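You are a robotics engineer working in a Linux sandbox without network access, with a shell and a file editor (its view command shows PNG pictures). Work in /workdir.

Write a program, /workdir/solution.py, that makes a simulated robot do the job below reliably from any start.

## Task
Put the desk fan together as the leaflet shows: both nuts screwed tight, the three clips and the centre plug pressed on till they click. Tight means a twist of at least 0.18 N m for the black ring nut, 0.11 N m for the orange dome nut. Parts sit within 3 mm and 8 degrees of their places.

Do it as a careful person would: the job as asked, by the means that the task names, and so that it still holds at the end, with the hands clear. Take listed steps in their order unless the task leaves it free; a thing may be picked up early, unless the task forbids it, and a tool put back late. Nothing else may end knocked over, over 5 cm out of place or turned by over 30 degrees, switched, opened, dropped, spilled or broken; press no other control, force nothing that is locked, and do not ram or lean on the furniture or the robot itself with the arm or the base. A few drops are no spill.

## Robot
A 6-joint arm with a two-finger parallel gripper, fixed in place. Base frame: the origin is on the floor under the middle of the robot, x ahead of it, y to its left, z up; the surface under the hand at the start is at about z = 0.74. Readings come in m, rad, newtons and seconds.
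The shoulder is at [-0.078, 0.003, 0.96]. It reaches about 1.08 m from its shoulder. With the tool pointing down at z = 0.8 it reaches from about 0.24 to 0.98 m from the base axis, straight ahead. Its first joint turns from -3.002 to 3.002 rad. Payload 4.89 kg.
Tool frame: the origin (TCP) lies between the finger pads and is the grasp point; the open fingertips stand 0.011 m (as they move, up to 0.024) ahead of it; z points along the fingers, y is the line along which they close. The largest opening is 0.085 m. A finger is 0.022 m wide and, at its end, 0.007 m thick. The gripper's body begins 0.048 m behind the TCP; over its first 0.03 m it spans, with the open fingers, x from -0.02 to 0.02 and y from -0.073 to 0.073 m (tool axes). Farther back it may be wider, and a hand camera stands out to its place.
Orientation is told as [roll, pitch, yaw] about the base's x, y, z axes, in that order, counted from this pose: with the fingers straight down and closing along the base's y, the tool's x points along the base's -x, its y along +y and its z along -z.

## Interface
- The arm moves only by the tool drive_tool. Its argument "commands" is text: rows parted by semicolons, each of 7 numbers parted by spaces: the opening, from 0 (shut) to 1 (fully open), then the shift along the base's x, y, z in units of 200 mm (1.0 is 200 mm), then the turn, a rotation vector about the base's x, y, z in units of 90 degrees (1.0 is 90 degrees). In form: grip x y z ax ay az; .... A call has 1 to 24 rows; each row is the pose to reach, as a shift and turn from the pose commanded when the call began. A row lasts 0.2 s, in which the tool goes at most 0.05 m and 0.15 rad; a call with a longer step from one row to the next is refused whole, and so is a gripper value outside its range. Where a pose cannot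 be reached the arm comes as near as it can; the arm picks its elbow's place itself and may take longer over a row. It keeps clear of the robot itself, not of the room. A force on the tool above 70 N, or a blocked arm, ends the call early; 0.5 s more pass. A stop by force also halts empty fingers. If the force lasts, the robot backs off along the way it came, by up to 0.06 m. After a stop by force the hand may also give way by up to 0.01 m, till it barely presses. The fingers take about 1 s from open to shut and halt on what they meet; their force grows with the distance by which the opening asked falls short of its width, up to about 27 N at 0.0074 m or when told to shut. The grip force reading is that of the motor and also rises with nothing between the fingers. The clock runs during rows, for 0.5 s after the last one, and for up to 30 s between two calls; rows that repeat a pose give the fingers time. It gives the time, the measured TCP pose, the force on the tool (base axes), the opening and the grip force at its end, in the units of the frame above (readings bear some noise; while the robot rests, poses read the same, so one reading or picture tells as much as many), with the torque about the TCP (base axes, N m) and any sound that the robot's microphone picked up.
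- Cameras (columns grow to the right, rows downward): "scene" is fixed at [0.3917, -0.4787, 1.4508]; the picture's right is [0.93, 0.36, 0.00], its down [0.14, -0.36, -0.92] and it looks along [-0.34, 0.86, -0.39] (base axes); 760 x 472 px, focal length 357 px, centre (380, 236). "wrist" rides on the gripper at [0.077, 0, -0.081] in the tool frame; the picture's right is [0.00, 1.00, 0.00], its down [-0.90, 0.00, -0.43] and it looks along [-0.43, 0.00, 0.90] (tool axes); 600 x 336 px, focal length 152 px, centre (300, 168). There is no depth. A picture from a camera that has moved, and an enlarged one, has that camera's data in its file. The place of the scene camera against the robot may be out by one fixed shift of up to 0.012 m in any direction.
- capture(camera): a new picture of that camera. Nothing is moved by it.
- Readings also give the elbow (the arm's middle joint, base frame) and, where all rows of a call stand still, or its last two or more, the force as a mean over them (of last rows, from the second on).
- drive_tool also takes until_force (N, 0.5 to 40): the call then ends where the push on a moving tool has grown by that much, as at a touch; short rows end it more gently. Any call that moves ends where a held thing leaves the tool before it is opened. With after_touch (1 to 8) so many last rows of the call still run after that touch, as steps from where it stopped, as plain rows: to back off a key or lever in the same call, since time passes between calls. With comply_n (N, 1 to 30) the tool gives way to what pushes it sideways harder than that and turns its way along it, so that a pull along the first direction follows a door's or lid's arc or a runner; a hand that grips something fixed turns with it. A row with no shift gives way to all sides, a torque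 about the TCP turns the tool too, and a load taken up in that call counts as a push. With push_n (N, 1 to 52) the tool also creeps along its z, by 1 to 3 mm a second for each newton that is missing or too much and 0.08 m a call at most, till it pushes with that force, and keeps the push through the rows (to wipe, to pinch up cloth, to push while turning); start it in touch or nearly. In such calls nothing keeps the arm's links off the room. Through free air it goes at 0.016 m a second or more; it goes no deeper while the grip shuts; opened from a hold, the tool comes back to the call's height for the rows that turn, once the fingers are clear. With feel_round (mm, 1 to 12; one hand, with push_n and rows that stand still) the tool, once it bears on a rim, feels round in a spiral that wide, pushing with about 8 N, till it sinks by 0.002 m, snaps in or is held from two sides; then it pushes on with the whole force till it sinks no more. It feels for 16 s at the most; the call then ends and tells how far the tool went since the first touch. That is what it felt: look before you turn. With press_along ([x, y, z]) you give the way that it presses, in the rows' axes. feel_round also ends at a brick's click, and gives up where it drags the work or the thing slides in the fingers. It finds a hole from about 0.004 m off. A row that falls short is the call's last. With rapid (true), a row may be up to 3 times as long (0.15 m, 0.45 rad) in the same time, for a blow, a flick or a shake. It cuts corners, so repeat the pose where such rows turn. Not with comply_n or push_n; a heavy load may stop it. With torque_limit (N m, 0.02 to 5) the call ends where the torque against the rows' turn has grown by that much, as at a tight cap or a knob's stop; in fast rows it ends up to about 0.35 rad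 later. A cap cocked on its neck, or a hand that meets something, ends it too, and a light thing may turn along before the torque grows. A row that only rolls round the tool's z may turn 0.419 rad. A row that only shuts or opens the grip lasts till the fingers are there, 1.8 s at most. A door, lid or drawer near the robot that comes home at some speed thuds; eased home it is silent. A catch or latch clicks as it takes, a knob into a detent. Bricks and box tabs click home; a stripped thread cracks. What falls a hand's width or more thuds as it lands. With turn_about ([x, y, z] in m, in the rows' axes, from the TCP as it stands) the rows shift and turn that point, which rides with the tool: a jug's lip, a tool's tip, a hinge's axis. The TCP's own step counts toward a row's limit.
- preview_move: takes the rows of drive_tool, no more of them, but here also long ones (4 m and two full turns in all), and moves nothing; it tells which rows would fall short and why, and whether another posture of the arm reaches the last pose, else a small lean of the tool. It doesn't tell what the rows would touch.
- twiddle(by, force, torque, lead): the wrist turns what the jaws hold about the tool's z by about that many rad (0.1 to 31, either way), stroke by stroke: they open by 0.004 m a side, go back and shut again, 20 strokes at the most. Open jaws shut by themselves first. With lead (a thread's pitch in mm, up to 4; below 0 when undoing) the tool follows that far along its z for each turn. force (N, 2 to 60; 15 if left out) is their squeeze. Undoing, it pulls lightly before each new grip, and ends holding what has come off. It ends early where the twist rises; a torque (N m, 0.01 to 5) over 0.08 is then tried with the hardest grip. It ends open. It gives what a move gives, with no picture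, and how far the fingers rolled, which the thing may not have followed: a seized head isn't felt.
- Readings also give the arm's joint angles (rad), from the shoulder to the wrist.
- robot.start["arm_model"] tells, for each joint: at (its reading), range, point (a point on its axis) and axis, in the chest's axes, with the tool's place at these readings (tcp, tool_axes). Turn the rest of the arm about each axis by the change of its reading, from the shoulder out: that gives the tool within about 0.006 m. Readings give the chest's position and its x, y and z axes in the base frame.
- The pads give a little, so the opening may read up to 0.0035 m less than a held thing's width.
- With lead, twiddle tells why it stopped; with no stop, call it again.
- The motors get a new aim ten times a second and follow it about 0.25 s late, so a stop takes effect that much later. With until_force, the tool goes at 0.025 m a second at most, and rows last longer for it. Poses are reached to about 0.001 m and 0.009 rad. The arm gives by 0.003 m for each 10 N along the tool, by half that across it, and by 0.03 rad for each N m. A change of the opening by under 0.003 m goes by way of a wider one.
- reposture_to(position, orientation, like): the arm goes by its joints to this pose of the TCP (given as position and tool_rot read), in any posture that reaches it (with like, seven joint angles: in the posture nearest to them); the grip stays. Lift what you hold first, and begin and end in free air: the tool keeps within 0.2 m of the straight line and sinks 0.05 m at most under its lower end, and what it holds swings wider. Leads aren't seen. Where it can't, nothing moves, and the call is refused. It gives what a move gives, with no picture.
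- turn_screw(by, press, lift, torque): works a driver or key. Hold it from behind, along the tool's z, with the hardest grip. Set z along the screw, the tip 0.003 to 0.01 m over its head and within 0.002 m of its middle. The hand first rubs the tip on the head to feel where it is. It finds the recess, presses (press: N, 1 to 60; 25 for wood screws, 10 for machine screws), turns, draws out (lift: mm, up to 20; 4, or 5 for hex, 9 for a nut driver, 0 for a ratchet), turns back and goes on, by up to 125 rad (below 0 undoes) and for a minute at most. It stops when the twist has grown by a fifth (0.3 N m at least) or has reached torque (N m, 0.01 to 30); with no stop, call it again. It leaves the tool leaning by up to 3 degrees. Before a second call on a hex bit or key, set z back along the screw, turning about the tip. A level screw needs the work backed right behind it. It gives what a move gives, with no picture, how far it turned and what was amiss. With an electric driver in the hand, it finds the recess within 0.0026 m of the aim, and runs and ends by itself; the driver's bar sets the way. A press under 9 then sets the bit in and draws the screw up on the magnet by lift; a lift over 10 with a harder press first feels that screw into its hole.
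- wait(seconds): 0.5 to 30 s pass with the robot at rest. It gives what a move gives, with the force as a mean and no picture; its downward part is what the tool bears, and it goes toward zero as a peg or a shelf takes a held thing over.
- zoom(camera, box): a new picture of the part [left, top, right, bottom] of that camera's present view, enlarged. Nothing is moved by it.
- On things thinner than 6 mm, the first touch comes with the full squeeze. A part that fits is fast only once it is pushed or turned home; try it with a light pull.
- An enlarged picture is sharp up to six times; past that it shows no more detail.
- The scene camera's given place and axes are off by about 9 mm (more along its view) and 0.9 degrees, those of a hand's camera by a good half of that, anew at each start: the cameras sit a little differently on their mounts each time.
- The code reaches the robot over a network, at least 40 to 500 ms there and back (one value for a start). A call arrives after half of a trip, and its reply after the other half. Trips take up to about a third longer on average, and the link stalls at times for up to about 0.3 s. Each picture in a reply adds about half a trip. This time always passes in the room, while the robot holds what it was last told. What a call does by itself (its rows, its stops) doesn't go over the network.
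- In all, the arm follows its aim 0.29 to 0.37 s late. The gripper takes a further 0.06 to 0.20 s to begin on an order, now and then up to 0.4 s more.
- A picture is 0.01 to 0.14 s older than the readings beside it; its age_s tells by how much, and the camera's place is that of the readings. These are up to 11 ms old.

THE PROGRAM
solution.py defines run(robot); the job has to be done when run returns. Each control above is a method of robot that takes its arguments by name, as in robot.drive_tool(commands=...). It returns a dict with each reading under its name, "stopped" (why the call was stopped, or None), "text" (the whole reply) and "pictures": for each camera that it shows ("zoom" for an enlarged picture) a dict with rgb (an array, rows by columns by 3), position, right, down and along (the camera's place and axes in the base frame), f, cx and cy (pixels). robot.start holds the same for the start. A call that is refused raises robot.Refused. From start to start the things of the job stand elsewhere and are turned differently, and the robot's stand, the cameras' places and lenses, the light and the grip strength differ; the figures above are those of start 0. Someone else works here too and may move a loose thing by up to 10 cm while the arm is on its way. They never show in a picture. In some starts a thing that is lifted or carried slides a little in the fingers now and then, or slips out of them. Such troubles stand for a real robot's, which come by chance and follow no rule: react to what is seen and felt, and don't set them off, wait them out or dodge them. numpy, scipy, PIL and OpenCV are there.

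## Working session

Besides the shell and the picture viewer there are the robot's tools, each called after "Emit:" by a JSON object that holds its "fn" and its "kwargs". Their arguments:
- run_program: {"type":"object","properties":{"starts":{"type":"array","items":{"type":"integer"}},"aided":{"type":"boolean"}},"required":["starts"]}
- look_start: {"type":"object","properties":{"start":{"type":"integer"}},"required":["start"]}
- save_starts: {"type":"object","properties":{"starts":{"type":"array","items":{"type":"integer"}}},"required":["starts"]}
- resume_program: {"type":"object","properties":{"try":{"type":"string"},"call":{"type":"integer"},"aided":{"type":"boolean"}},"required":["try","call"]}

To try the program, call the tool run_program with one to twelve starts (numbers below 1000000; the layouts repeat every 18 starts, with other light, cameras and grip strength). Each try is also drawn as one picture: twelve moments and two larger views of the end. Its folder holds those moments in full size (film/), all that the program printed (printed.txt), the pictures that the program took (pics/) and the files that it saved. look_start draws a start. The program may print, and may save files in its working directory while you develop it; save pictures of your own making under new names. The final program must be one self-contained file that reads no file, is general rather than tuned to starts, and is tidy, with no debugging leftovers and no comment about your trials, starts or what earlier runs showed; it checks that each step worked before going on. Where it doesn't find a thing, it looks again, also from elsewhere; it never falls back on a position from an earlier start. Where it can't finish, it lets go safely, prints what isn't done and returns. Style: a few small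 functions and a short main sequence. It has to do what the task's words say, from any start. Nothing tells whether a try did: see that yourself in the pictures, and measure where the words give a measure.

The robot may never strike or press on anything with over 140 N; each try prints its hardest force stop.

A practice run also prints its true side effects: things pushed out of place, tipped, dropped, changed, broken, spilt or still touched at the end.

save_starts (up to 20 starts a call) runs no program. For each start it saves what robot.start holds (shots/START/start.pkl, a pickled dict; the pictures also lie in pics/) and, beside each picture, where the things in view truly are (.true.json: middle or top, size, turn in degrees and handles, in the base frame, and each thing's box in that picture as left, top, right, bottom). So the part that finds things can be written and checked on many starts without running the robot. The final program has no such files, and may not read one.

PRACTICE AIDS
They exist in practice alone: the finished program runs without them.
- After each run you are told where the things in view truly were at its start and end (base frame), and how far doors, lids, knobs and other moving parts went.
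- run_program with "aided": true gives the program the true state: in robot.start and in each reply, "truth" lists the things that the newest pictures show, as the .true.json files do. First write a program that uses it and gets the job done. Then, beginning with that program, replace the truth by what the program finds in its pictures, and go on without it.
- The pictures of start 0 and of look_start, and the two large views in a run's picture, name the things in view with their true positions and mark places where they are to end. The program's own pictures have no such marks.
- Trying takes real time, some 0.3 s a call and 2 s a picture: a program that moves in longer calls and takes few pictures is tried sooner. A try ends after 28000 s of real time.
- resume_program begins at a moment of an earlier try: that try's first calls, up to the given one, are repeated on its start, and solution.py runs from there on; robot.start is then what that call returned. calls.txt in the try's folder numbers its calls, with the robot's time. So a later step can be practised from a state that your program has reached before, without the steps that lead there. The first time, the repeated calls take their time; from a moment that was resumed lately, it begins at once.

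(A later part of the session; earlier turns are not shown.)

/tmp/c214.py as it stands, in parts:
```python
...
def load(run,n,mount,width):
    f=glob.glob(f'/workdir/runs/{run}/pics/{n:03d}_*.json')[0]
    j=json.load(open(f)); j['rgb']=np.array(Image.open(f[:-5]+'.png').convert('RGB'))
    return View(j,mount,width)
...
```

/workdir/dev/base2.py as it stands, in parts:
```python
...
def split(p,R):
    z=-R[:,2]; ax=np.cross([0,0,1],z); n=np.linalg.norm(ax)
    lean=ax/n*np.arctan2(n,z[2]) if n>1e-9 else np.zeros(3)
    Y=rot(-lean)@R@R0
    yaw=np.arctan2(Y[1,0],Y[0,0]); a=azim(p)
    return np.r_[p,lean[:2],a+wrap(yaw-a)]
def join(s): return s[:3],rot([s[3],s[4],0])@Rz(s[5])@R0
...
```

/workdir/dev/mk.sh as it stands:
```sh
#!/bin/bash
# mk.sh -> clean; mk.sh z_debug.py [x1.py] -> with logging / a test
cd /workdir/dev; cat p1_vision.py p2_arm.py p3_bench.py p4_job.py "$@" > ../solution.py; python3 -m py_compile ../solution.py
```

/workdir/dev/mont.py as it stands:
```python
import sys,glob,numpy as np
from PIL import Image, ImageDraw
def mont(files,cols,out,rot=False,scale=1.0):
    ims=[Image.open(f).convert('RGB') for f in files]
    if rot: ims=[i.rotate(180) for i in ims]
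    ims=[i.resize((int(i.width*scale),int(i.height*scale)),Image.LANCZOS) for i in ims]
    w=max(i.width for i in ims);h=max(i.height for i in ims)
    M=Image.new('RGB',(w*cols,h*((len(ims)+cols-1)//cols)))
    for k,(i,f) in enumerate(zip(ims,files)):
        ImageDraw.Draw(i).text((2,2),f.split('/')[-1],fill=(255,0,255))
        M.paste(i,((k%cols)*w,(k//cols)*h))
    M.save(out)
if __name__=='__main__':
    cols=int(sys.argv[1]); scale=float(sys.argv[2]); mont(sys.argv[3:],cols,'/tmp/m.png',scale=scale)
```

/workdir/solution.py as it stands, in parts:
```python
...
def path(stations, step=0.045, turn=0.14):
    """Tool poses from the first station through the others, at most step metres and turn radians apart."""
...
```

```bash
cd /workdir && python3 dev/an.py 038; for r in runs/038_*; do echo $r; tail -2 $r/log.txt; grep -c moved $r/log.txt; grep "rose to" $r/log.txt | sed 's/.*w 0/w 0/' | cut -c1-200; done; tail -3 solution.py
```

```text
038_start120 L12 t844 picks 12: 74 ring nut p[384.9 429.7 751.9] tilt[0. 0.] yaw-2.1 pick False; 112 set_down; 623 set_down; 633 clip p[812.3 348.5 746.6] tilt[-88.9 3.6] yaw-1.9 put_on False => The fan is put together.
038_start198 L0 t846 picks 11: 86 set_down; 131 set_down => The fan is put together.
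038_start214 L16 t868 picks 10: 415 dome nut p[764.5 507.7 751.4] tilt[0. 0.] yaw0.9 insert False; 415 set_down; 426 dome nut p[764.5 507.7 751.4] tilt[0. 0.] yaw0.9 put_on False; 465 dome nut p[136.4 577.4 751.3] tilt[0. 0.] yaw0.1 slid [ 2  0 -3  0] => The fan is put together.
038_start301 L13 t710 picks 10: 137 ring nut p[-26.1 396.8 747.1] tilt[19.4 1. ] yaw8.1 slid [-1  0 -3  1]; 608 !stopped in row 13: the held thing left the to; 608 clip p[783.1 443.3 751.9] tilt[0. 0.] yaw-4.5 LOST w0.0002; 608 clip p[783.1 443.3 751.9] tilt[0. 0.] yaw-4.5 insert False; 608 clip p[783.1 443.3 751.9] tilt[0. 0.] yaw-4.5 put_on False => The fan is put together.
038_start351 L9 t876 picks 12: 90 set_down; 133 set_down; 759 set_down; 769 clip p[861. 582.7 751.9] tilt[0. 0.] yaw-3.7 put_on False => The fan is put together.
038_start369 L9 t960 picks 13: 97 set_down; 142 set_down; 446 dome nut p[530.8 704.4 751.3] tilt[0. 0.] yaw15.0 pick False; 446 dome nut p[530.8 704.4 751.3] tilt[0. 0.] yaw15.0 put_on False; 835 set_down; 845 clip p[861. 582.3 752.4] tilt[-0. 0.] yaw31.4 put_on False => The fan is put together.
runs/038_start120
  844  mount [3.7 7.6 5.7 8.3 3.8 0.2]
  844  camera [  78.    -0.2  -81.  -347.9 -348.1 1541.1] [  78.2   -0.1  -80.8 -349.2 -348.3 1541.5] [  78.1   -0.   -80.9 -348.9 -348.7 1541.6] [0.2 0.3 0.2 0.8 0.8 0.7]
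0
w 0.0677 fingers rolled: 0.0 / strokes: 2 / stopped: the twist at the wrist rose to the torque asked for
w 0.0412 fingers rolled: 0.157 / strokes: 2 / stopped: the twist at the wrist rose to the torque asked for
runs/038_start198
  846  mount [-0.1  2.7  4.7 -9.1  0.5  6.2]
  846  camera [  76.7   -0.3  -81.4 -348.4 -350.4 1541.6] [  77.    -0.3  -81.4 -348.1 -350.  1542.4] [  77.    -0.1  -81.4 -348.  -349.2 1542.8] [0.2 0.2 0.2 1.3 1.1 0.7]
0
w 0.0637 fingers rolled: 0.017 / strokes: 2 / stopped: the twist at the wrist rose to the torque asked for
w 0.0388 fingers rolled: 0.017 / strokes: 2 / stopped: the twist at the wrist rose to the torque asked for
runs/038_start214
  868  mount [ -1.1  -1.9 -17.1   2.3  12.4  -6.3]
  868  camera [  75.3   -0.2  -77.  -348.3 -348.5 1542.2] [  75.     0.3  -77.1 -348.6 -348.5 1542.2] [  75.     0.2  -77.  -348.9 -348.5 1542. ] [0.2 0.3 0.2 0.8 0.9 0.6]
0
w 0.0639 fingers rolled: 0.0 / strokes: 2 / stopped: the twist at the wrist rose to the torque asked for
w 0.0411 fingers rolled: 0.14 / strokes: 2 / stopped: the twist at the wrist rose to the torque asked for
runs/038_start301
  710  mount [ 1.7  1.8  0.2  1.   0.1 -5.3]
  710  camera [  77.3    0.3  -81.3 -350.6 -348.7 1541.2] [  76.8   -0.1  -81.4 -350.6 -349.5 1541.5] [  76.9    0.1  -81.4 -349.6 -349.2 1541. ] [0.2 0.2 0.1 1.2 1.4 0.8]
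0
w 0.0682 fingers rolled: 0.349 / strokes: 2 / stopped: the twist at the wrist rose to the torque asked for
w 0.0415 fingers rolled: 0.0 / strokes: 2 / stopped: the twist at the wrist rose to the torque asked for
runs/038_start351
  876  mount [ -1.2  -0.7 -13.9  -7.4  -4.7   4.8]
  876  camera [  76.3   -0.2  -79.8 -349.  -348.1 1542.5] [  76.2   -0.4  -79.8 -349.4 -348.4 1542.4] [  76.3   -0.1  -79.9 -349.  -348.5 1542.4] [0.2 0.2 0.2 0.9 0.8 0.7]
0
w 0.0684 fingers rolled: 0.0 / strokes: 2 / stopped: the twist at the wrist rose to the torque asked for
w 0.0421 fingers rolled: 0.017 / strokes: 2 / stopped: the twist at the wrist rose to the torque asked for
runs/038_start369
  960  mount [ -7.9   0.1 -13.7   2.6  -0.5  -8.3]
  960  camera [  76.7   -0.3  -80.3 -348.5 -348.1 1543.8] [  76.4   -0.2  -80.2 -348.8 -348.3 1542.9] [  76.4   -0.   -80.2 -348.9 -348.7 1543.2] [0.2 0.2 0.2 1.  0.9 0.7]
0
w 0.0679 fingers rolled: 0.0 / strokes: 2 / stopped: the twist at the wrist rose to the torque asked for
w 0.0419 fingers rolled: 0.14 / strokes: 2 / stopped: the twist at the wrist rose to the torque asked for
    except Exception: log(traceback.format_exc()); print('CRASH', traceback.format_exc()[-600:])
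    log('mount', DBG['arm'].mount*1e3)
    c = np.array(DBG['arm'].camera_poses)*1e3; log('camera', c[0], np.median(c[:11],0), np.median(c,0), c.std(0))
```

```bash
cd /workdir && awk '$1>=385 && $1<=470' runs/038_start214/log.txt | grep -v spots | cut -c1-190; dev/mk.sh; cp solution.py dev/sol_final.py
```

```text
  386     ! p[344.9 581.4 899.3] lean[ 0. -0.] yaw49 w 0.0261 stopped in row 11: the force on the tool changed by as much as was asked; the commanded pose now lies on the row's line, as far 
  386     > check_grip
  386      fit dome nut [56] 0.62 p[346.3 582.6 870.6] tilt[ 0.4 -0.1] yaw20.2  0.2s
  386      fit dome nut [56] 0.56 p[347.7 584.3 867.3] tilt[0.5 0.2] yaw20.2  0.0s
  386     < check_grip True w 0.0261 [-4.   0.  31.9] skew 0.1
  390     > check_grip
  390      fit dome nut [57] 0.59 p[348.5 583.8 880.2] tilt[-0.1  0.4] yaw19.7  0.2s
  390      fit dome nut [57] 0.56 p[348.3 583.5 881. ] tilt[-0.1  0.4] yaw19.7  0.0s
  390     < check_grip True w 0.0261 [-4.   0.  31.9] skew 0.0
  397     ! p[346.  581.  899.4] lean[-1. -1.] yaw49 w 0.0261 stopped in row 15: the force on the tool changed by as much as was asked; the commanded pose now lies on the row's line, as far 
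  397     > check_grip
  397      fit dome nut [58] 0.59 p[347.5 582.2 871. ] tilt[0. 0.] yaw19.7  0.2s
  397      fit dome nut [58] 0.56 p[348.9 583.9 867.5] tilt[0. 0.] yaw19.7  0.0s
  397     < check_grip True w 0.0261 [-3.9  0.1 31.9] skew 0.0
  401     > check_grip
  401      fit dome nut [59] 0.58 p[346.8 581.3 883.4] tilt[0. 0.] yaw20.2  0.2s
  401      fit dome nut [59] 0.56 p[348.1 582.9 880.1] tilt[0. 0.] yaw20.2  0.0s
  401     < check_grip True w 0.0261 [-3.9  0.1 31.9] skew 0.0
  411     ! p[345.6 581.  899.5] lean[-0. -1.] yaw49 w 0.0261 stopped in row 15: the force on the tool changed by as much as was asked; the commanded pose now lies on the row's line, as far 
  411     > check_grip
  411      fit dome nut [60] 0.56 p[349.  583.6 866.7] tilt[0. 0.] yaw20.2  0.2s
  411      fit dome nut [60] 0.55 p[348.8 583.4 867.4] tilt[0. 0.] yaw20.2  0.0s
  411     < check_grip True w 0.0261 [-3.9  0.1 31.9] skew -0.0
  415    < insert False
  415    > set_down
  422     ! p[136.1 576.8 778.7] lean[ 0. -0.] yaw54 w 0.0261 stopped in row 13: the force on the tool changed by as much as was asked; the commanded pose now lies on the row's line, as far 
  422     > let_go 0.026
  426    < set_down True
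  426   < put_on False
  426   > line_up dome nut
  429    fit rotor [61] 0.66 p[348.5 583.4 838. ] tilt[ 0.1 -0.1] yaw-151.0  0.1s
  429   > put_on dome nut False
  429    > locate dome nut False
  442     fit dome nut [63, 64] 0.65 p[136.6 577.8 751.3] tilt[ 3.4 -1.3] yaw-4.0 [65.4 67. ] 1.1s
  442     fit dome nut [63, 64] 0.64 p[136.5 577.7 751.3] tilt[ 1.7 -0.3] yaw-9.6 [74.3 64. ] 0.3s
  442     fit dome nut [63, 64] 0.61 p[136.6 577.8 751.3] tilt[ 3.3 -1.2] yaw-0.3 [69.7 60.6] 0.8s
  442     fit dome nut [63, 64] 0.67 p[136.4 577.5 751.8] tilt[ 0. -0.] yaw-7.1 [67.4 68.3] 0.8s
  442     fit dome nut [63, 64] 0.65 p[136.6 577.8 751.3] tilt[ 3.  -1.3] yaw0.1 [72.8 64.7] 0.1s
  442    < locate (p[136.4 577.4 751.3] tilt[0. 0.] yaw0.1, ())
  442    > pick dome nut p[136.4 577.4 751.3] tilt[0. 0.] yaw0.1
  442     > plan_grasp dome nut p[136.4 577.4 751.3] tilt[0. 0.] yaw0.1
  442     < plan_grasp p[136.4 577.4 778. ] lean[0. 0.] yaw70 0.04 skew 0
  452     fit dome nut [63, 64, 65] 0.70 p[136.5 577.7 751.3] tilt[1.1 0.7] yaw0.6 [69.6 76.5 73.6] 0.1s
  457     > check_grip
  457      fit dome nut [66] 0.75 p[137.3 580.2 747.4] tilt[0.7 0.2] yaw0.6  0.2s
  457      fit dome nut [66] 0.49 p[136.5 578.1 751.1] tilt[0.4 0.6] yaw0.6  0.0s
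  457     < check_grip True w 0.0274 [-2.2  0.1 31.8] skew 0.3
  461    < pick True
  461    > insert
  465     > check_grip
  465      fit dome nut [67] 0.68 p[347.1 581.4 888.5] tilt[-0.4  1. ] yaw-20.0  0.2s
  465      fit dome nut [67] 0.46 p[348.3 582.5 885.9] tilt[-1.   0.5] yaw-20.0  0.0s
  465     < check_grip True w 0.0274 [-0.6  0.1 29.2] skew 0.4
```

```bash
cd /workdir && cmp solution.py dev/sol_final.py && grep -c -E "DBG|pickle|def test|truth" solution.py; awk 'length>120' solution.py; wc -l solution.py; diff dev/sol_032.py solution.py | head -90
```

```text
0
1594 solution.py
213d212
< CAMERA = Pose(np.array([0.077, 0, -0.0814]), np.array([[0, 1, 0], [-0.9027, 0, -0.4303], [-0.4303, 0, 0.9027]]).T)
220a220,223
> def camera_pose(picture):
>     return Pose(np.array(picture["position"]), np.array([picture[k] for k in ("right", "down", "along")]).T)
> 
> 
222c225
<     """A picture and its camera. mount corrects how the camera sits; width is the opening of the fingers."""
---
>     """A picture and its camera.
224,226c227,232
<     def __init__(self, picture, mount, width):
<         self.given = Pose(np.array(picture["position"]), np.array([picture[k] for k in ("right", "down", "along")]).T)
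<         self.tool, self.width = self.given @ CAMERA.inverse(), width
---
>     on_hand is the camera's given pose in the tool frame, and mount corrects it; width is the opening of the fingers.
>     """
> 
>     def __init__(self, picture, on_hand, mount, width):
>         self.given = camera_pose(picture)
>         self.tool, self.width = self.given @ on_hand.inverse(), width
458c464
<         self.clicks = 0
---
>         self.clicks, self.camera_poses = 0, []
459a466
>         self.note_camera(robot.start["pictures"]["wrist"])
466a474,480
>     def note_camera(self, picture):
>         """Keeps the camera's given pose in the tool frame, as the median over all its pictures."""
>         pose = self.pose.inverse() @ camera_pose(picture)
>         self.camera_poses.append(np.r_[pose.p, rotvec(pose.R)])
>         position, turn = np.split(np.median(self.camera_poses, 0), 2)
>         self.camera = Pose(position, rot(turn))
> 
511,513c525,528
<             q = (self.pose @ CAMERA).local(point)
<             half = np.clip(76 * size / q[2], 28, 167) * np.array([600 / 336, 1])
<             middle = np.clip([300, 168] + 152 * q[:2] / q[2], half, [600, 336] - half)
---
>             lens, q = self.robot.start["pictures"]["wrist"], (self.pose @ self.camera).local(point)
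>             centre = np.array([lens["cx"], lens["cy"]])
>             half = np.clip(lens["f"] * size / q[2] / lens["cy"] / 2, 1 / 6, 0.994) * centre
>             middle = np.clip(centre + lens["f"] * q[:2] / q[2], half, 2 * centre - half)
516c531,532
<         return View(picture, self.mount, self.width)
---
>         self.note_camera(picture)
>         return View(picture, self.camera, self.mount, self.width)
856c872
<     blocks, here, options = bench.fixed() + bench.floor(), coordinates(arm.pose), []
---
>     blocks, here, eye, options = bench.fixed() + bench.floor(), coordinates(arm.pose), arm.camera.p, []
864c880
<             cost += 4 * crowding(between(unit(tool.at(CAMERA.p) - point), unit(other.camera.p - point)), 0.7)
---
>             cost += 4 * crowding(between(unit(tool.at(eye) - point), unit(other.camera.p - point)), 0.7)
871c887
<         return 8 * crowding(nearest, 0.015) + 0.5 * hidden(covering, tool.at(CAMERA.p), point + 0.012 * SIDES).sum()
---
>         return 8 * crowding(nearest, 0.015) + 0.5 * hidden(covering, tool.at(eye), point + 0.012 * SIDES).sum()
```

Emit:
{"fn": "run_program", "kwargs": {"starts": [216,217,218,219,220,221,222,223,224,225,226,227]}}

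```text
start 216: the program ran to its end; ended at 1084 s after 516 calls; force stops 0; side effects: none; picture: runs/039_start216/film.png
truly, at the start (base frame, m): back guard middle [0.038, 0.662, 0.779], turned 20.0 degrees; blue rotor middle [-0.176, 0.542, 0.765], turned -165.0 degrees; front guard middle [0.475, 0.646, 0.774], turned 91.0 degrees; black ring nut middle [0.167, 0.483, 0.759], turned -120.0 degrees; orange dome nut middle [0.497, 0.417, 0.748], turned 96.0 degrees; teal stud clip middle [0.637, 0.654, 0.76], turned -120.0 degrees; teal stud clip middle [0.632, 0.492, 0.76], turned -63.0 degrees; teal centre plug middle [0.52, 0.493, 0.763], turned -108.0 degrees; fan body middle [0.25, 0.635, 0.812], turned 0.0 degrees; fan kit board middle [0.25, 0.62, 0.772], turned 0.0 degrees; fan leaflet middle [0.25, 0.897, 0.873], turned 0.0 degrees; red t-shirt middle [-0.214, 0.892, 0.774]
truly, at the end (base frame, m): back guard middle [0.252, 0.574, 0.841], turned -1.0 degrees; blue rotor middle [0.248, 0.581, 0.851], turned 144.0 degrees; front guard middle [0.26, 0.587, 0.876], turned 119.0 degrees; black ring nut middle [0.251, 0.583, 0.824], turned -119.0 degrees; teal stud clip middle [0.169, 0.632, 0.866], turned 167.0 degrees; teal stud clip middle [0.251, 0.487, 0.866], turned 65.0 degrees; teal stud clip middle [0.336, 0.631, 0.866], turned -156.0 degrees; teal centre plug middle [0.252, 0.583, 0.899], turned -84.0 degrees; fan body middle [0.251, 0.633, 0.812], turned 0.0 degrees; fan kit board middle [0.25, 0.62, 0.772], turned 0.0 degrees; fan leaflet middle [0.25, 0.897, 0.873], turned 0.0 degrees
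The rotor slipped out of the fingers.
The rotor slipped out of the fingers.
The fan is put together.

start 217: the program ran to its end; ended at 923 s after 407 calls; force stops 0; side effects: none; picture: runs/039_start217/film.png
truly, at the start (base frame, m): back guard middle [0.47, 0.638, 0.779], turned -40.0 degrees; blue rotor middle [0.23, 0.53, 0.76], turned -156.0 degrees; front guard middle [0.76, 0.317, 0.774], turned -60.0 degrees; black ring nut middle [0.322, 0.427, 0.747], turned 171.0 degrees; orange dome nut middle [0.687, 0.112, 0.76], turned 165.0 degrees; teal stud clip middle [0.721, 0.151, 0.76], turned 75.0 degrees; teal stud clip middle [0.862, 0.176, 0.76], turned -122.0 degrees; teal stud clip middle [0.548, 0.302, 0.76], turned 143.0 degrees; teal centre plug middle [0.566, 0.18, 0.751], turned 143.0 degrees; fan body middle [0.59, 0.449, 0.812], turned -45.0 degrees; fan kit board middle [0.58, 0.438, 0.772], turned -45.0 degrees
truly, at the end (base frame, m): back guard middle [0.549, 0.409, 0.841], turned -46.0 degrees; blue rotor middle [0.554, 0.411, 0.851], turned -177.0 degrees; front guard middle [0.55, 0.409, 0.876], turned -46.0 degrees; black ring nut middle [0.556, 0.415, 0.824], turned 143.0 degrees; teal stud clip middle [0.648, 0.388, 0.866], turned -120.0 degrees; teal stud clip middle [0.533, 0.509, 0.866], turned 155.0 degrees; teal stud clip middle [0.486, 0.348, 0.866], turned 180.0 degrees; teal centre plug middle [0.556, 0.415, 0.899], turned 163.0 degrees; fan body middle [0.592, 0.449, 0.812], turned -46.0 degrees; fan kit board middle [0.58, 0.438, 0.772], turned -45.0 degrees; fan leaflet middle [0.775, 0.634, 0.873], turned -45.0 degrees
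The fan is put together.

start 218: the program ran to its end; ended at 860 s after 375 calls; force stops 0; side effects: none; picture: runs/039_start218/film.png
truly, at the start (base frame, m): back guard middle [0.188, 0.612, 0.779], turned 20.0 degrees; blue rotor middle [0.119, 0.378, 0.757], turned 159.0 degrees; front guard middle [0.568, 0.622, 0.774], turned -90.0 degrees; black ring nut middle [0.254, 0.368, 0.747], turned -22.0 degrees; orange dome nut middle [0.832, 0.482, 0.76], turned -91.0 degrees; teal stud clip middle [0.618, 0.369, 0.748], turned 46.0 degrees; teal centre plug middle [0.808, 0.59, 0.763], turned 78.0 degrees; fan body middle [0.4, 0.585, 0.812], turned 0.0 degrees; fan kit board middle [0.4, 0.57, 0.772], turned 0.0 degrees; fan leaflet middle [0.4, 0.847, 0.873], turned 0.0 degrees
truly, at the end (base frame, m): back guard middle [0.399, 0.525, 0.841], turned 0.0 degrees; blue rotor middle [0.396, 0.531, 0.851], turned 144.0 degrees; front guard middle [0.391, 0.537, 0.876], turned -120.0 degrees; black ring nut middle [0.399, 0.534, 0.824], turned -18.0 degrees; teal stud clip middle [0.316, 0.583, 0.866], turned -3.0 degrees; teal stud clip middle [0.483, 0.581, 0.866], turned -125.0 degrees; teal stud clip middle [0.398, 0.437, 0.866], turned -147.0 degrees; teal centre plug middle [0.399, 0.533, 0.899], turned 94.0 degrees; fan body middle [0.399, 0.584, 0.812], turned 0.0 degrees; fan kit board middle [0.4, 0.57, 0.772], turned 0.0 degrees; fan leaflet middle [0.4, 0.847, 0.873], turned 0.0 degrees
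The fan is put together.

start 219: the program ran to its end; ended at 708 s after 367 calls; force stops 0; side effects: none; picture: runs/039_start219/film.png
truly, at the start (base frame, m): back guard middle [0.53, 0.476, 0.779], turned -25.0 degrees; blue rotor middle [0.28, 0.415, 0.759], turned -50.0 degrees; front guard middle [0.863, 0.157, 0.774], turned 140.0 degrees; black ring nut middle [0.518, 0.163, 0.747], turned 51.0 degrees; orange dome nut middle [0.822, -0.055, 0.76], turned 123.0 degrees; teal stud clip middle [0.629, 0.122, 0.76], turned -49.0 degrees; teal stud clip middle [0.709, 0.182, 0.76], turned -106.0 degrees; teal centre plug middle [0.694, -0.016, 0.751], turned 108.0 degrees; fan body middle [0.661, 0.308, 0.812], turned -45.0 degrees; fan kit board middle [0.651, 0.297, 0.772], turned -45.0 degrees
truly, at the end (base frame, m): back guard middle [0.62, 0.265, 0.841], turned -44.0 degrees; blue rotor middle [0.631, 0.271, 0.851], turned -74.0 degrees; front guard middle [0.624, 0.28, 0.876], turned -164.0 degrees; black ring nut middle [0.626, 0.271, 0.824], turned 44.0 degrees; teal stud clip middle [0.56, 0.202, 0.866], turned -51.0 degrees; teal stud clip middle [0.6, 0.364, 0.866], turned 3.0 degrees; teal stud clip middle [0.72, 0.248, 0.866], turned -35.0 degrees; teal centre plug middle [0.627, 0.272, 0.899], turned 103.0 degrees; fan body middle [0.661, 0.308, 0.812], turned -43.0 degrees; fan kit board middle [0.651, 0.297, 0.772], turned -45.0 degrees; fan leaflet middle [0.846, 0.493, 0.873], turned -45.0 degrees
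The fan is put together.

start 220: the program ran to its end; ended at 915 s after 402 calls; force stops 0; side effects: none; picture: runs/039_start220/film.png
truly, at the start (base frame, m): back guard middle [0.188, 0.662, 0.779], turned 20.0 degrees; blue rotor middle [-0.001, 0.45, 0.763], turned -89.0 degrees; front guard middle [0.613, 0.661, 0.774], turned -15.0 degrees; black ring nut middle [0.305, 0.415, 0.747], turned 22.0 degrees; orange dome nut middle [0.564, 0.423, 0.748], turned 71.0 degrees; teal stud clip middle [0.485, 0.43, 0.748], turned -43.0 degrees; teal stud clip middle [0.68, 0.435, 0.748], turned -33.0 degrees; teal stud clip middle [0.72, 0.407, 0.747], turned -159.0 degrees; teal centre plug middle [0.622, 0.437, 0.751], turned 170.0 degrees
truly, at the end (base frame, m): back guard middle [0.401, 0.576, 0.841], turned 0.0 degrees; blue rotor middle [0.403, 0.581, 0.851], turned -133.0 degrees; front guard middle [0.401, 0.576, 0.876], turned 0.0 degrees; black ring nut middle [0.401, 0.584, 0.824], turned 27.0 degrees; teal stud clip middle [0.485, 0.632, 0.866], turned 130.0 degrees; teal stud clip middle [0.318, 0.633, 0.866], turned -90.0 degrees; teal stud clip middle [0.4, 0.488, 0.866], turned -15.0 degrees; teal centre plug middle [0.401, 0.584, 0.899], turned 161.0 degrees; fan body middle [0.401, 0.634, 0.812], turned 0.0 degrees; fan kit board middle [0.4, 0.62, 0.772], turned 0.0 degrees; fan leaflet middle [0.366, 0.899, 0.873], turned -1.0 degrees
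The fan is put together.

start 221: the program ran to its end; ended at 793 s after 392 calls; force stops 0; side effects: none; picture: runs/039_start221/film.png
truly, at the start (base frame, m): back guard middle [0.544, 0.53, 0.779], turned -62.0 degrees; blue rotor middle [0.296, 0.449, 0.757], turned 143.0 degrees; front guard middle [0.814, 0.252, 0.774], turned 57.0 degrees; black ring nut middle [0.398, 0.66, 0.759], turned -60.0 degrees; orange dome nut middle [0.83, -0.011, 0.76], turned 178.0 degrees; teal stud clip middle [0.528, 0.33, 0.76], turned -86.0 degrees; teal centre plug middle [0.638, 0.123, 0.751], turned 107.0 degrees
truly, at the end (base frame, m): back guard middle [0.618, 0.337, 0.841], turned -47.0 degrees; blue rotor middle [0.62, 0.343, 0.851], turned 109.0 degrees; front guard middle [0.633, 0.34, 0.876], turned 73.0 degrees; black ring nut middle [0.624, 0.343, 0.824], turned -102.0 degrees; teal stud clip middle [0.554, 0.277, 0.866], turned -64.0 degrees; teal stud clip middle [0.603, 0.437, 0.866], turned 172.0 degrees; teal stud clip middle [0.717, 0.315, 0.866], turned 159.0 degrees; teal centre plug middle [0.625, 0.342, 0.899], turned 93.0 degrees; fan body middle [0.661, 0.378, 0.812], turned -47.0 degrees; fan kit board middle [0.651, 0.368, 0.772], turned -45.0 degrees; fan leaflet middle [0.843, 0.57, 0.873], turned -44.0 degrees
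The fan is put together.

start 222: the program ran to its end; ended at 790 s after 396 calls; force stops 0; side effects: none; picture: runs/039_start222/film.png
truly, at the start (base frame, m): back guard middle [0.088, 0.612, 0.779], turned 20.0 degrees; blue rotor middle [-0.054, 0.494, 0.765], turned 0.0 degrees; front guard middle [0.508, 0.611, 0.774], turned 112.0 degrees; black ring nut middle [0.324, 0.398, 0.755], turned 142.0 degrees; orange dome nut middle [0.224, 0.428, 0.76], turned -103.0 degrees; teal stud clip middle [0.482, 0.431, 0.76], turned 43.0 degrees; teal stud clip middle [0.581, 0.393, 0.748], turned -54.0 degrees; teal stud clip middle [0.436, 0.379, 0.748], turned -115.0 degrees; teal centre plug middle [0.725, 0.466, 0.763], turned 69.0 degrees
truly, at the end (base frame, m): back guard middle [0.301, 0.527, 0.841], turned 1.0 degrees; blue rotor middle [0.304, 0.539, 0.851], turned -38.0 degrees; front guard middle [0.308, 0.541, 0.876], turned 121.0 degrees; black ring nut middle [0.3, 0.536, 0.824], turned 147.0 degrees; teal stud clip middle [0.384, 0.586, 0.866], turned -138.0 degrees; teal stud clip middle [0.217, 0.583, 0.866], turned -158.0 degrees; teal stud clip middle [0.303, 0.44, 0.866], turned -55.0 degrees; teal centre plug middle [0.301, 0.537, 0.899], turned 93.0 degrees; fan body middle [0.299, 0.586, 0.812], turned 1.0 degrees; fan kit board middle [0.3, 0.57, 0.772], turned 0.0 degrees; fan leaflet middle [0.278, 0.849, 0.873], turned -1.0 degrees
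The rotor slipped out of the fingers.
The rotor shifted in the fingers.
The fan is put together.

start 223: the program ran to its end; ended at 804 s after 403 calls; force stops 0; side effects: none; picture: runs/039_start223/film.png
truly, at the start (base frame, m): back guard middle [0.138, 0.612, 0.779], turned 20.0 degrees; blue rotor middle [-0.083, 0.541, 0.765], turned 162.0 degrees; front guard middle [0.563, 0.612, 0.774], turned -15.0 degrees; black ring nut middle [0.183, 0.366, 0.747], turned 45.0 degrees; orange dome nut middle [0.408, 0.44, 0.76], turned 131.0 degrees; teal stud clip middle [0.749, 0.624, 0.76], turned -19.0 degrees; teal stud clip middle [0.526, 0.392, 0.748], turned 130.0 degrees; teal stud clip middle [0.78, 0.447, 0.76], turned 166.0 degrees; teal centre plug middle [0.449, 0.374, 0.751], turned 116.0 degrees; fan body middle [0.35, 0.585, 0.812], turned 0.0 degrees; fan kit board middle [0.35, 0.57, 0.772], turned 0.0 degrees; red t-shirt middle [-0.114, 0.842, 0.774]; fan leaflet middle [0.35, 0.847, 0.873], turned 0.0 degrees
truly, at the end (base frame, m): back guard middle [0.349, 0.526, 0.841], turned -2.0 degrees; blue rotor middle [0.345, 0.534, 0.851], turned 116.0 degrees; front guard middle [0.349, 0.526, 0.876], turned -2.0 degrees; black ring nut middle [0.349, 0.535, 0.824], turned -18.0 degrees; teal stud clip middle [0.434, 0.58, 0.866], turned 163.0 degrees; teal stud clip middle [0.346, 0.438, 0.866], turned 141.0 degrees; teal stud clip middle [0.267, 0.586, 0.866], turned 119.0 degrees; teal centre plug middle [0.349, 0.535, 0.899], turned 121.0 degrees; fan body middle [0.35, 0.585, 0.812], turned -2.0 degrees; fan kit board middle [0.35, 0.57, 0.772], turned 0.0 degrees; fan leaflet middle [0.35, 0.847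, 0.873], turned 0.0 degrees
The fan is put together.

start 224: the program ran to its end; ended at 1125 s after 532 calls; force stops 0; side effects: none; picture: runs/039_start224/film.png
truly, at the start (base frame, m): back guard middle [0.088, 0.662, 0.779], turned 20.0 degrees; blue rotor middle [-0.116, 0.494, 0.765], turned -178.0 degrees; front guard middle [0.476, 0.663, 0.774], turned 177.0 degrees; black ring nut middle [0.072, 0.486, 0.759], turned 83.0 degrees; orange dome nut middle [0.336, 0.425, 0.749], turned -135.0 degrees; teal stud clip middle [0.659, 0.434, 0.748], turned -168.0 degrees; teal stud clip middle [0.625, 0.533, 0.76], turned -57.0 degrees; teal stud clip middle [0.78, 0.584, 0.748], turned -139.0 degrees; teal centre plug middle [0.689, 0.524, 0.763], turned 135.0 degrees; red t-shirt middle [-0.164, 0.892, 0.774]; fan body middle [0.3, 0.635, 0.812], turned 0.0 degrees
truly, at the end (base frame, m): back guard middle [0.299, 0.575, 0.841], turned -2.0 degrees; blue rotor middle [0.296, 0.581, 0.851], turned 144.0 degrees; front guard middle [0.292, 0.588, 0.876], turned -122.0 degrees; black ring nut middle [0.299, 0.584, 0.824], turned 59.0 degrees; teal stud clip middle [0.296, 0.487, 0.866], turned -111.0 degrees; teal stud clip middle [0.217, 0.635, 0.866], turned -121.0 degrees; teal stud clip middle [0.384, 0.629, 0.866], turned 38.0 degrees; teal centre plug middle [0.299, 0.584, 0.899], turned 166.0 degrees; fan body middle [0.3, 0.634, 0.812], turned -1.0 degrees; fan kit board middle [0.3, 0.62, 0.772], turned 0.0 degrees; fan leaflet middle [0.3, 0.897, 0.873], turned 0.0 degrees
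Not every click was heard, though the clips and the plug were seen home and pressed again.
The fan is put together.

start 225: the program ran to its end; ended at 932 s after 466 calls; force stops 0; side effects: none; picture: runs/039_start225/film.png
truly, at the start (base frame, m): back guard middle [0.238, 0.612, 0.779], turned 20.0 degrees; blue rotor middle [0.023, 0.426, 0.765], turned 12.0 degrees; front guard middle [0.69, 0.598, 0.774], turned 102.0 degrees; black ring nut middle [0.245, 0.44, 0.759], turned 43.0 degrees; orange dome nut middle [0.531, 0.705, 0.76], turned -166.0 degrees; teal stud clip middle [0.861, 0.583, 0.76], turned 168.0 degrees; teal stud clip middle [0.465, 0.443, 0.76], turned 106.0 degrees; teal stud clip middle [0.53, 0.517, 0.76], turned 152.0 degrees; teal centre plug middle [0.623, 0.416, 0.763], turned 141.0 degrees; fan body middle [0.45, 0.585, 0.812], turned 0.0 degrees; fan kit board middle [0.45, 0.57, 0.772], turned 0.0 degrees
truly, at the end (base frame, m): back guard middle [0.451, 0.524, 0.841], turned 0.0 degrees; blue rotor middle [0.454, 0.536, 0.851], turned -29.0 degrees; front guard middle [0.459, 0.538, 0.876], turned 120.0 degrees; black ring nut middle [0.451, 0.533, 0.824], turned 24.0 degrees; teal stud clip middle [0.368, 0.582, 0.866], turned 165.0 degrees; teal stud clip middle [0.451, 0.437, 0.866], turned 166.0 degrees; teal stud clip middle [0.535, 0.581, 0.866], turned -25.0 degrees; teal centre plug middle [0.451, 0.534, 0.899], turned 151.0 degrees; fan body middle [0.451, 0.583, 0.812], turned 0.0 degrees; fan kit board middle [0.45, 0.57, 0.772], turned 0.0 degrees; fan leaflet middle [0.45, 0.847, 0.873], turned 0.0 degrees
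The front guard slipped out of the fingers.
The fan is put together.

start 226: the program ran to its end; ended at 1043 s after 492 calls; force stops 0; side effects: none; picture: runs/039_start226/film.png
truly, at the start (base frame, m): back guard middle [0.188, 0.662, 0.779], turned 20.0 degrees; blue rotor middle [0.046, 0.544, 0.765], turned 0.0 degrees; front guard middle [0.577, 0.665, 0.774], turned 80.0 degrees; black ring nut middle [0.504, 0.427, 0.747], turned 117.0 degrees; orange dome nut middle [0.346, 0.473, 0.76], turned -58.0 degrees; teal stud clip middle [0.386, 0.488, 0.76], turned -38.0 degrees; teal stud clip middle [0.429, 0.498, 0.76], turned -136.0 degrees; teal stud clip middle [0.701, 0.467, 0.76], turned -175.0 degrees; teal centre plug middle [0.799, 0.635, 0.763], turned -92.0 degrees; fan body middle [0.4, 0.635, 0.812], turned 0.0 degrees; fan kit board middle [0.4, 0.62, 0.772], turned 0.0 degrees; fan leaflet middle [0.4, 0.897, 0.873], turned 0.0 degrees
truly, at the end (base frame, m): back guard middle [0.399, 0.576, 0.841], turned 0.0 degrees; blue rotor middle [0.402, 0.588, 0.851], turned -29.0 degrees; front guard middle [0.406, 0.589, 0.876], turned 120.0 degrees; black ring nut middle [0.399, 0.585, 0.824], turned 99.0 degrees; teal stud clip middle [0.399, 0.489, 0.866], turned 27.0 degrees; teal stud clip middle [0.483, 0.633, 0.866], turned 27.0 degrees; teal stud clip middle [0.315, 0.633, 0.866], turned 129.0 degrees; teal centre plug middle [0.399, 0.585, 0.899], turned -91.0 degrees; fan body middle [0.399, 0.635, 0.812], turned 0.0 degrees; fan kit board middle [0.4, 0.62, 0.772], turned 0.0 degrees; fan leaflet middle [0.4, 0.897, 0.873], turned 0.0 degrees
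The dome nut slipped out of the fingers.
The plug slipped out of the fingers.
The fan is put together.

start 227: the program ran to its end; ended at 839 s after 394 calls; force stops 0; side effects: none; picture: runs/039_start227/film.png
truly, at the start (base frame, m): back guard middle [0.088, 0.612, 0.779], turned 20.0 degrees; blue rotor middle [-0.054, 0.494, 0.765], turned 0.0 degrees; front guard middle [0.486, 0.598, 0.774], turned -103.0 degrees; black ring nut middle [0.308, 0.423, 0.759], turned -51.0 degrees; orange dome nut middle [0.418, 0.373, 0.748], turned -103.0 degrees; teal centre plug middle [0.733, 0.452, 0.763], turned 8.0 degrees; fan body middle [0.3, 0.585, 0.812], turned 0.0 degrees; fan kit board middle [0.3, 0.57, 0.772], turned 0.0 degrees
truly, at the end (base frame, m): back guard middle [0.298, 0.524, 0.841], turned -1.0 degrees; blue rotor middle [0.302, 0.536, 0.851], turned -39.0 degrees; front guard middle [0.291, 0.537, 0.876], turned -121.0 degrees; black ring nut middle [0.299, 0.534, 0.824], turned -34.0 degrees; teal stud clip middle [0.297, 0.437, 0.866], turned -157.0 degrees; teal stud clip middle [0.216, 0.583, 0.866], turned 34.0 degrees; teal stud clip middle [0.383, 0.58, 0.866], turned 95.0 degrees; teal centre plug middle [0.299, 0.533, 0.899], turned 41.0 degrees; fan body middle [0.299, 0.584, 0.812], turned -1.0 degrees; fan kit board middle [0.3, 0.57, 0.772], turned 0.0 degrees; fan leaflet middle [0.3, 0.847, 0.873], turned 0.0 degrees
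The fan is put together.
```

```bash
cd /workdir && cmp solution.py dev/sol_final.py; cat > dev/seq2.py <<'E'
import json,glob,os,sys
run=sys.argv[1]; a,b=float(sys.argv[2]),float(sys.argv[3])
pics=sorted(glob.glob(run+'/pics/*.json'),key=lambda f:int(os.path.basename(f).split('_')[0]))
calls=[l.split() for l in open(run+'/calls.txt')]
pc=[c for c in calls if c[3] in('zoom','capture')]
m=dict(zip([c[0] for c in pc],pics[len(pics)-len(pc):]))
out=[];t0=0
for c in calls:
    t=float(c[1])
    if a<=t<=b:
        if c[0] in m:
            j=json.load(open(m[c[0]])); q=[j['position'][i]+0.12*j['along'][i] for i in range(3)]
            out.append('[%s %.0fs %s %d %d z%.1f]\n'%(c[0],t,os.path.basename(m[c[0]])[:-5],1000*q[0],1000*q[1],1000*j['position'][2]-81.4))
        else: out.append('%.1f'%(t-t0))
    t0=t
print(' '.join(out))
E
python3 dev/seq2.py runs/039_start224 840 1130
```

```text
4.0 [399 843s 447_zoom 293 459 z887.3]
 3.0 2.0 1.4 [403 849s 451_zoom 293 459 z900.5]
 1.3 1.0 1.0 0.9 1.0 4.2 [410 859s 458_zoom 294 459 z885.7]
 2.7 2.0 1.3 [414 865s 462_zoom 293 460 z901.0]
 1.3 3.9 [417 870s 465_zoom 293 459 z885.6]
 2.7 1.5 1.4 1.7 1.6 2.0 1.0 5.7 1.2 1.2 2.4 [429 893s 478_zoom 290 462 z928.6]
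 2.8 [431 896s 480_zoom 296 557 z967.9]
 5.9 [433 902s 482_wrist 778 545 z796.6]
 3.7 [435 906s 484_zoom 762 562 z811.7]
 5.4 [437 911s 486_zoom 800 556 z801.0]
 11.4 [439 923s 488_zoom 754 568 z785.2]
 3.3 1.3 [442 928s 491_zoom 757 570 z755.0]
 1.8 1.6 6.0 2.2 [447 940s 497_zoom 407 643 z925.3]
 2.9 0.9 4.0 1.3 1.6 2.9 [454 953s 504_zoom 408 637 z930.5]
 2.9 [456 956s 506_zoom 322 592 z967.5]
 4.6 [458 961s 508_wrist 651 533 z834.1]
 2.7 [460 964s 510_zoom 649 533 z836.3]
 4.8 [462 969s 512_zoom 620 507 z835.8]
 9.9 [464 979s 514_zoom 601 518 z808.8]
 3.1 1.5 [467 984s 517_zoom 601 518 z780.3]
 1.9 1.5 5.8 [471 993s 522_zoom 195 650 z937.3]
 2.9 1.0 1.0 0.9 1.0 4.3 1.4 1.6 2.3 [481 1010s 532_zoom 198 651 z928.1]
 2.8 [483 1013s 534_zoom 279 600 z968.9]
 4.7 [485 1018s 536_wrist 670 537 z848.4]
 2.4 [487 1020s 538_zoom 672 539 z848.9]
 5.0 [489 1025s 540_zoom 678 499 z848.5]
 8.8 [491 1034s 542_zoom 669 511 z813.8]
 3.0 2.0 [494 1039s 546_zoom 668 510 z783.7]
 2.0 1.6 5.2 [498 1048s 550_zoom 287 561 z942.4]
 1.6 1.0 1.0 0.9 1.0 2.6 [505 1056s 557_zoom 287 562 z925.6]
 4.0 1.6 1.5 2.2 [510 1066s 562_zoom 287 562 z964.4]
 2.7 1.0 5.5 1.2 1.2 5.1 1.0 5.6 1.3 1.2 6.7 3.0 1.0 5.6 1.5 1.2 4.1 1.0 5.6 1.3 1.2 1.3
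```

```bash
cd /workdir && python3 dev/seq2.py runs/039_start224 790 845; cd runs/039_start224/pics && ls | grep png | awk -F_ '$1>=432 && $1<=447' | tr '\n' ' '; f=$(ls | grep png | awk -F_ '$1<447' | tail -2 | tr '\n' ' '); python3 /workdir/dev/mont.py 3 0.85 $f 447_zoom.png 451_zoom.png 458_zoom.png 462_zoom.png 465_zoom.png 478_zoom.png 532_zoom.png
```

```text
2.8 2.9 [374 794s 420_zoom 305 560 z911.8]
 2.6 1.6 1.9 [378 800s 425_zoom 303 558 z953.6]
 2.2 [380 802s 427_zoom 303 558 z968.2]
 4.4 [382 807s 429_wrist 667 408 z822.7]
 2.1 [384 809s 431_zoom 663 410 z824.5]
 4.5 [386 814s 433_zoom 632 435 z823.2]
 7.8 [388 822s 435_zoom 636 420 z795.5]
 3.0 1.6 [391 826s 438_zoom 635 419 z769.3]
 1.7 1.6 5.2 [395 835s 442_zoom 293 459 z937.7]
 2.7 0.9 4.0 [399 843s 447_zoom 293 459 z887.3]

433_zoom.png 435_zoom.png 438_zoom.png 442_zoom.png 447_zoom.png 
```

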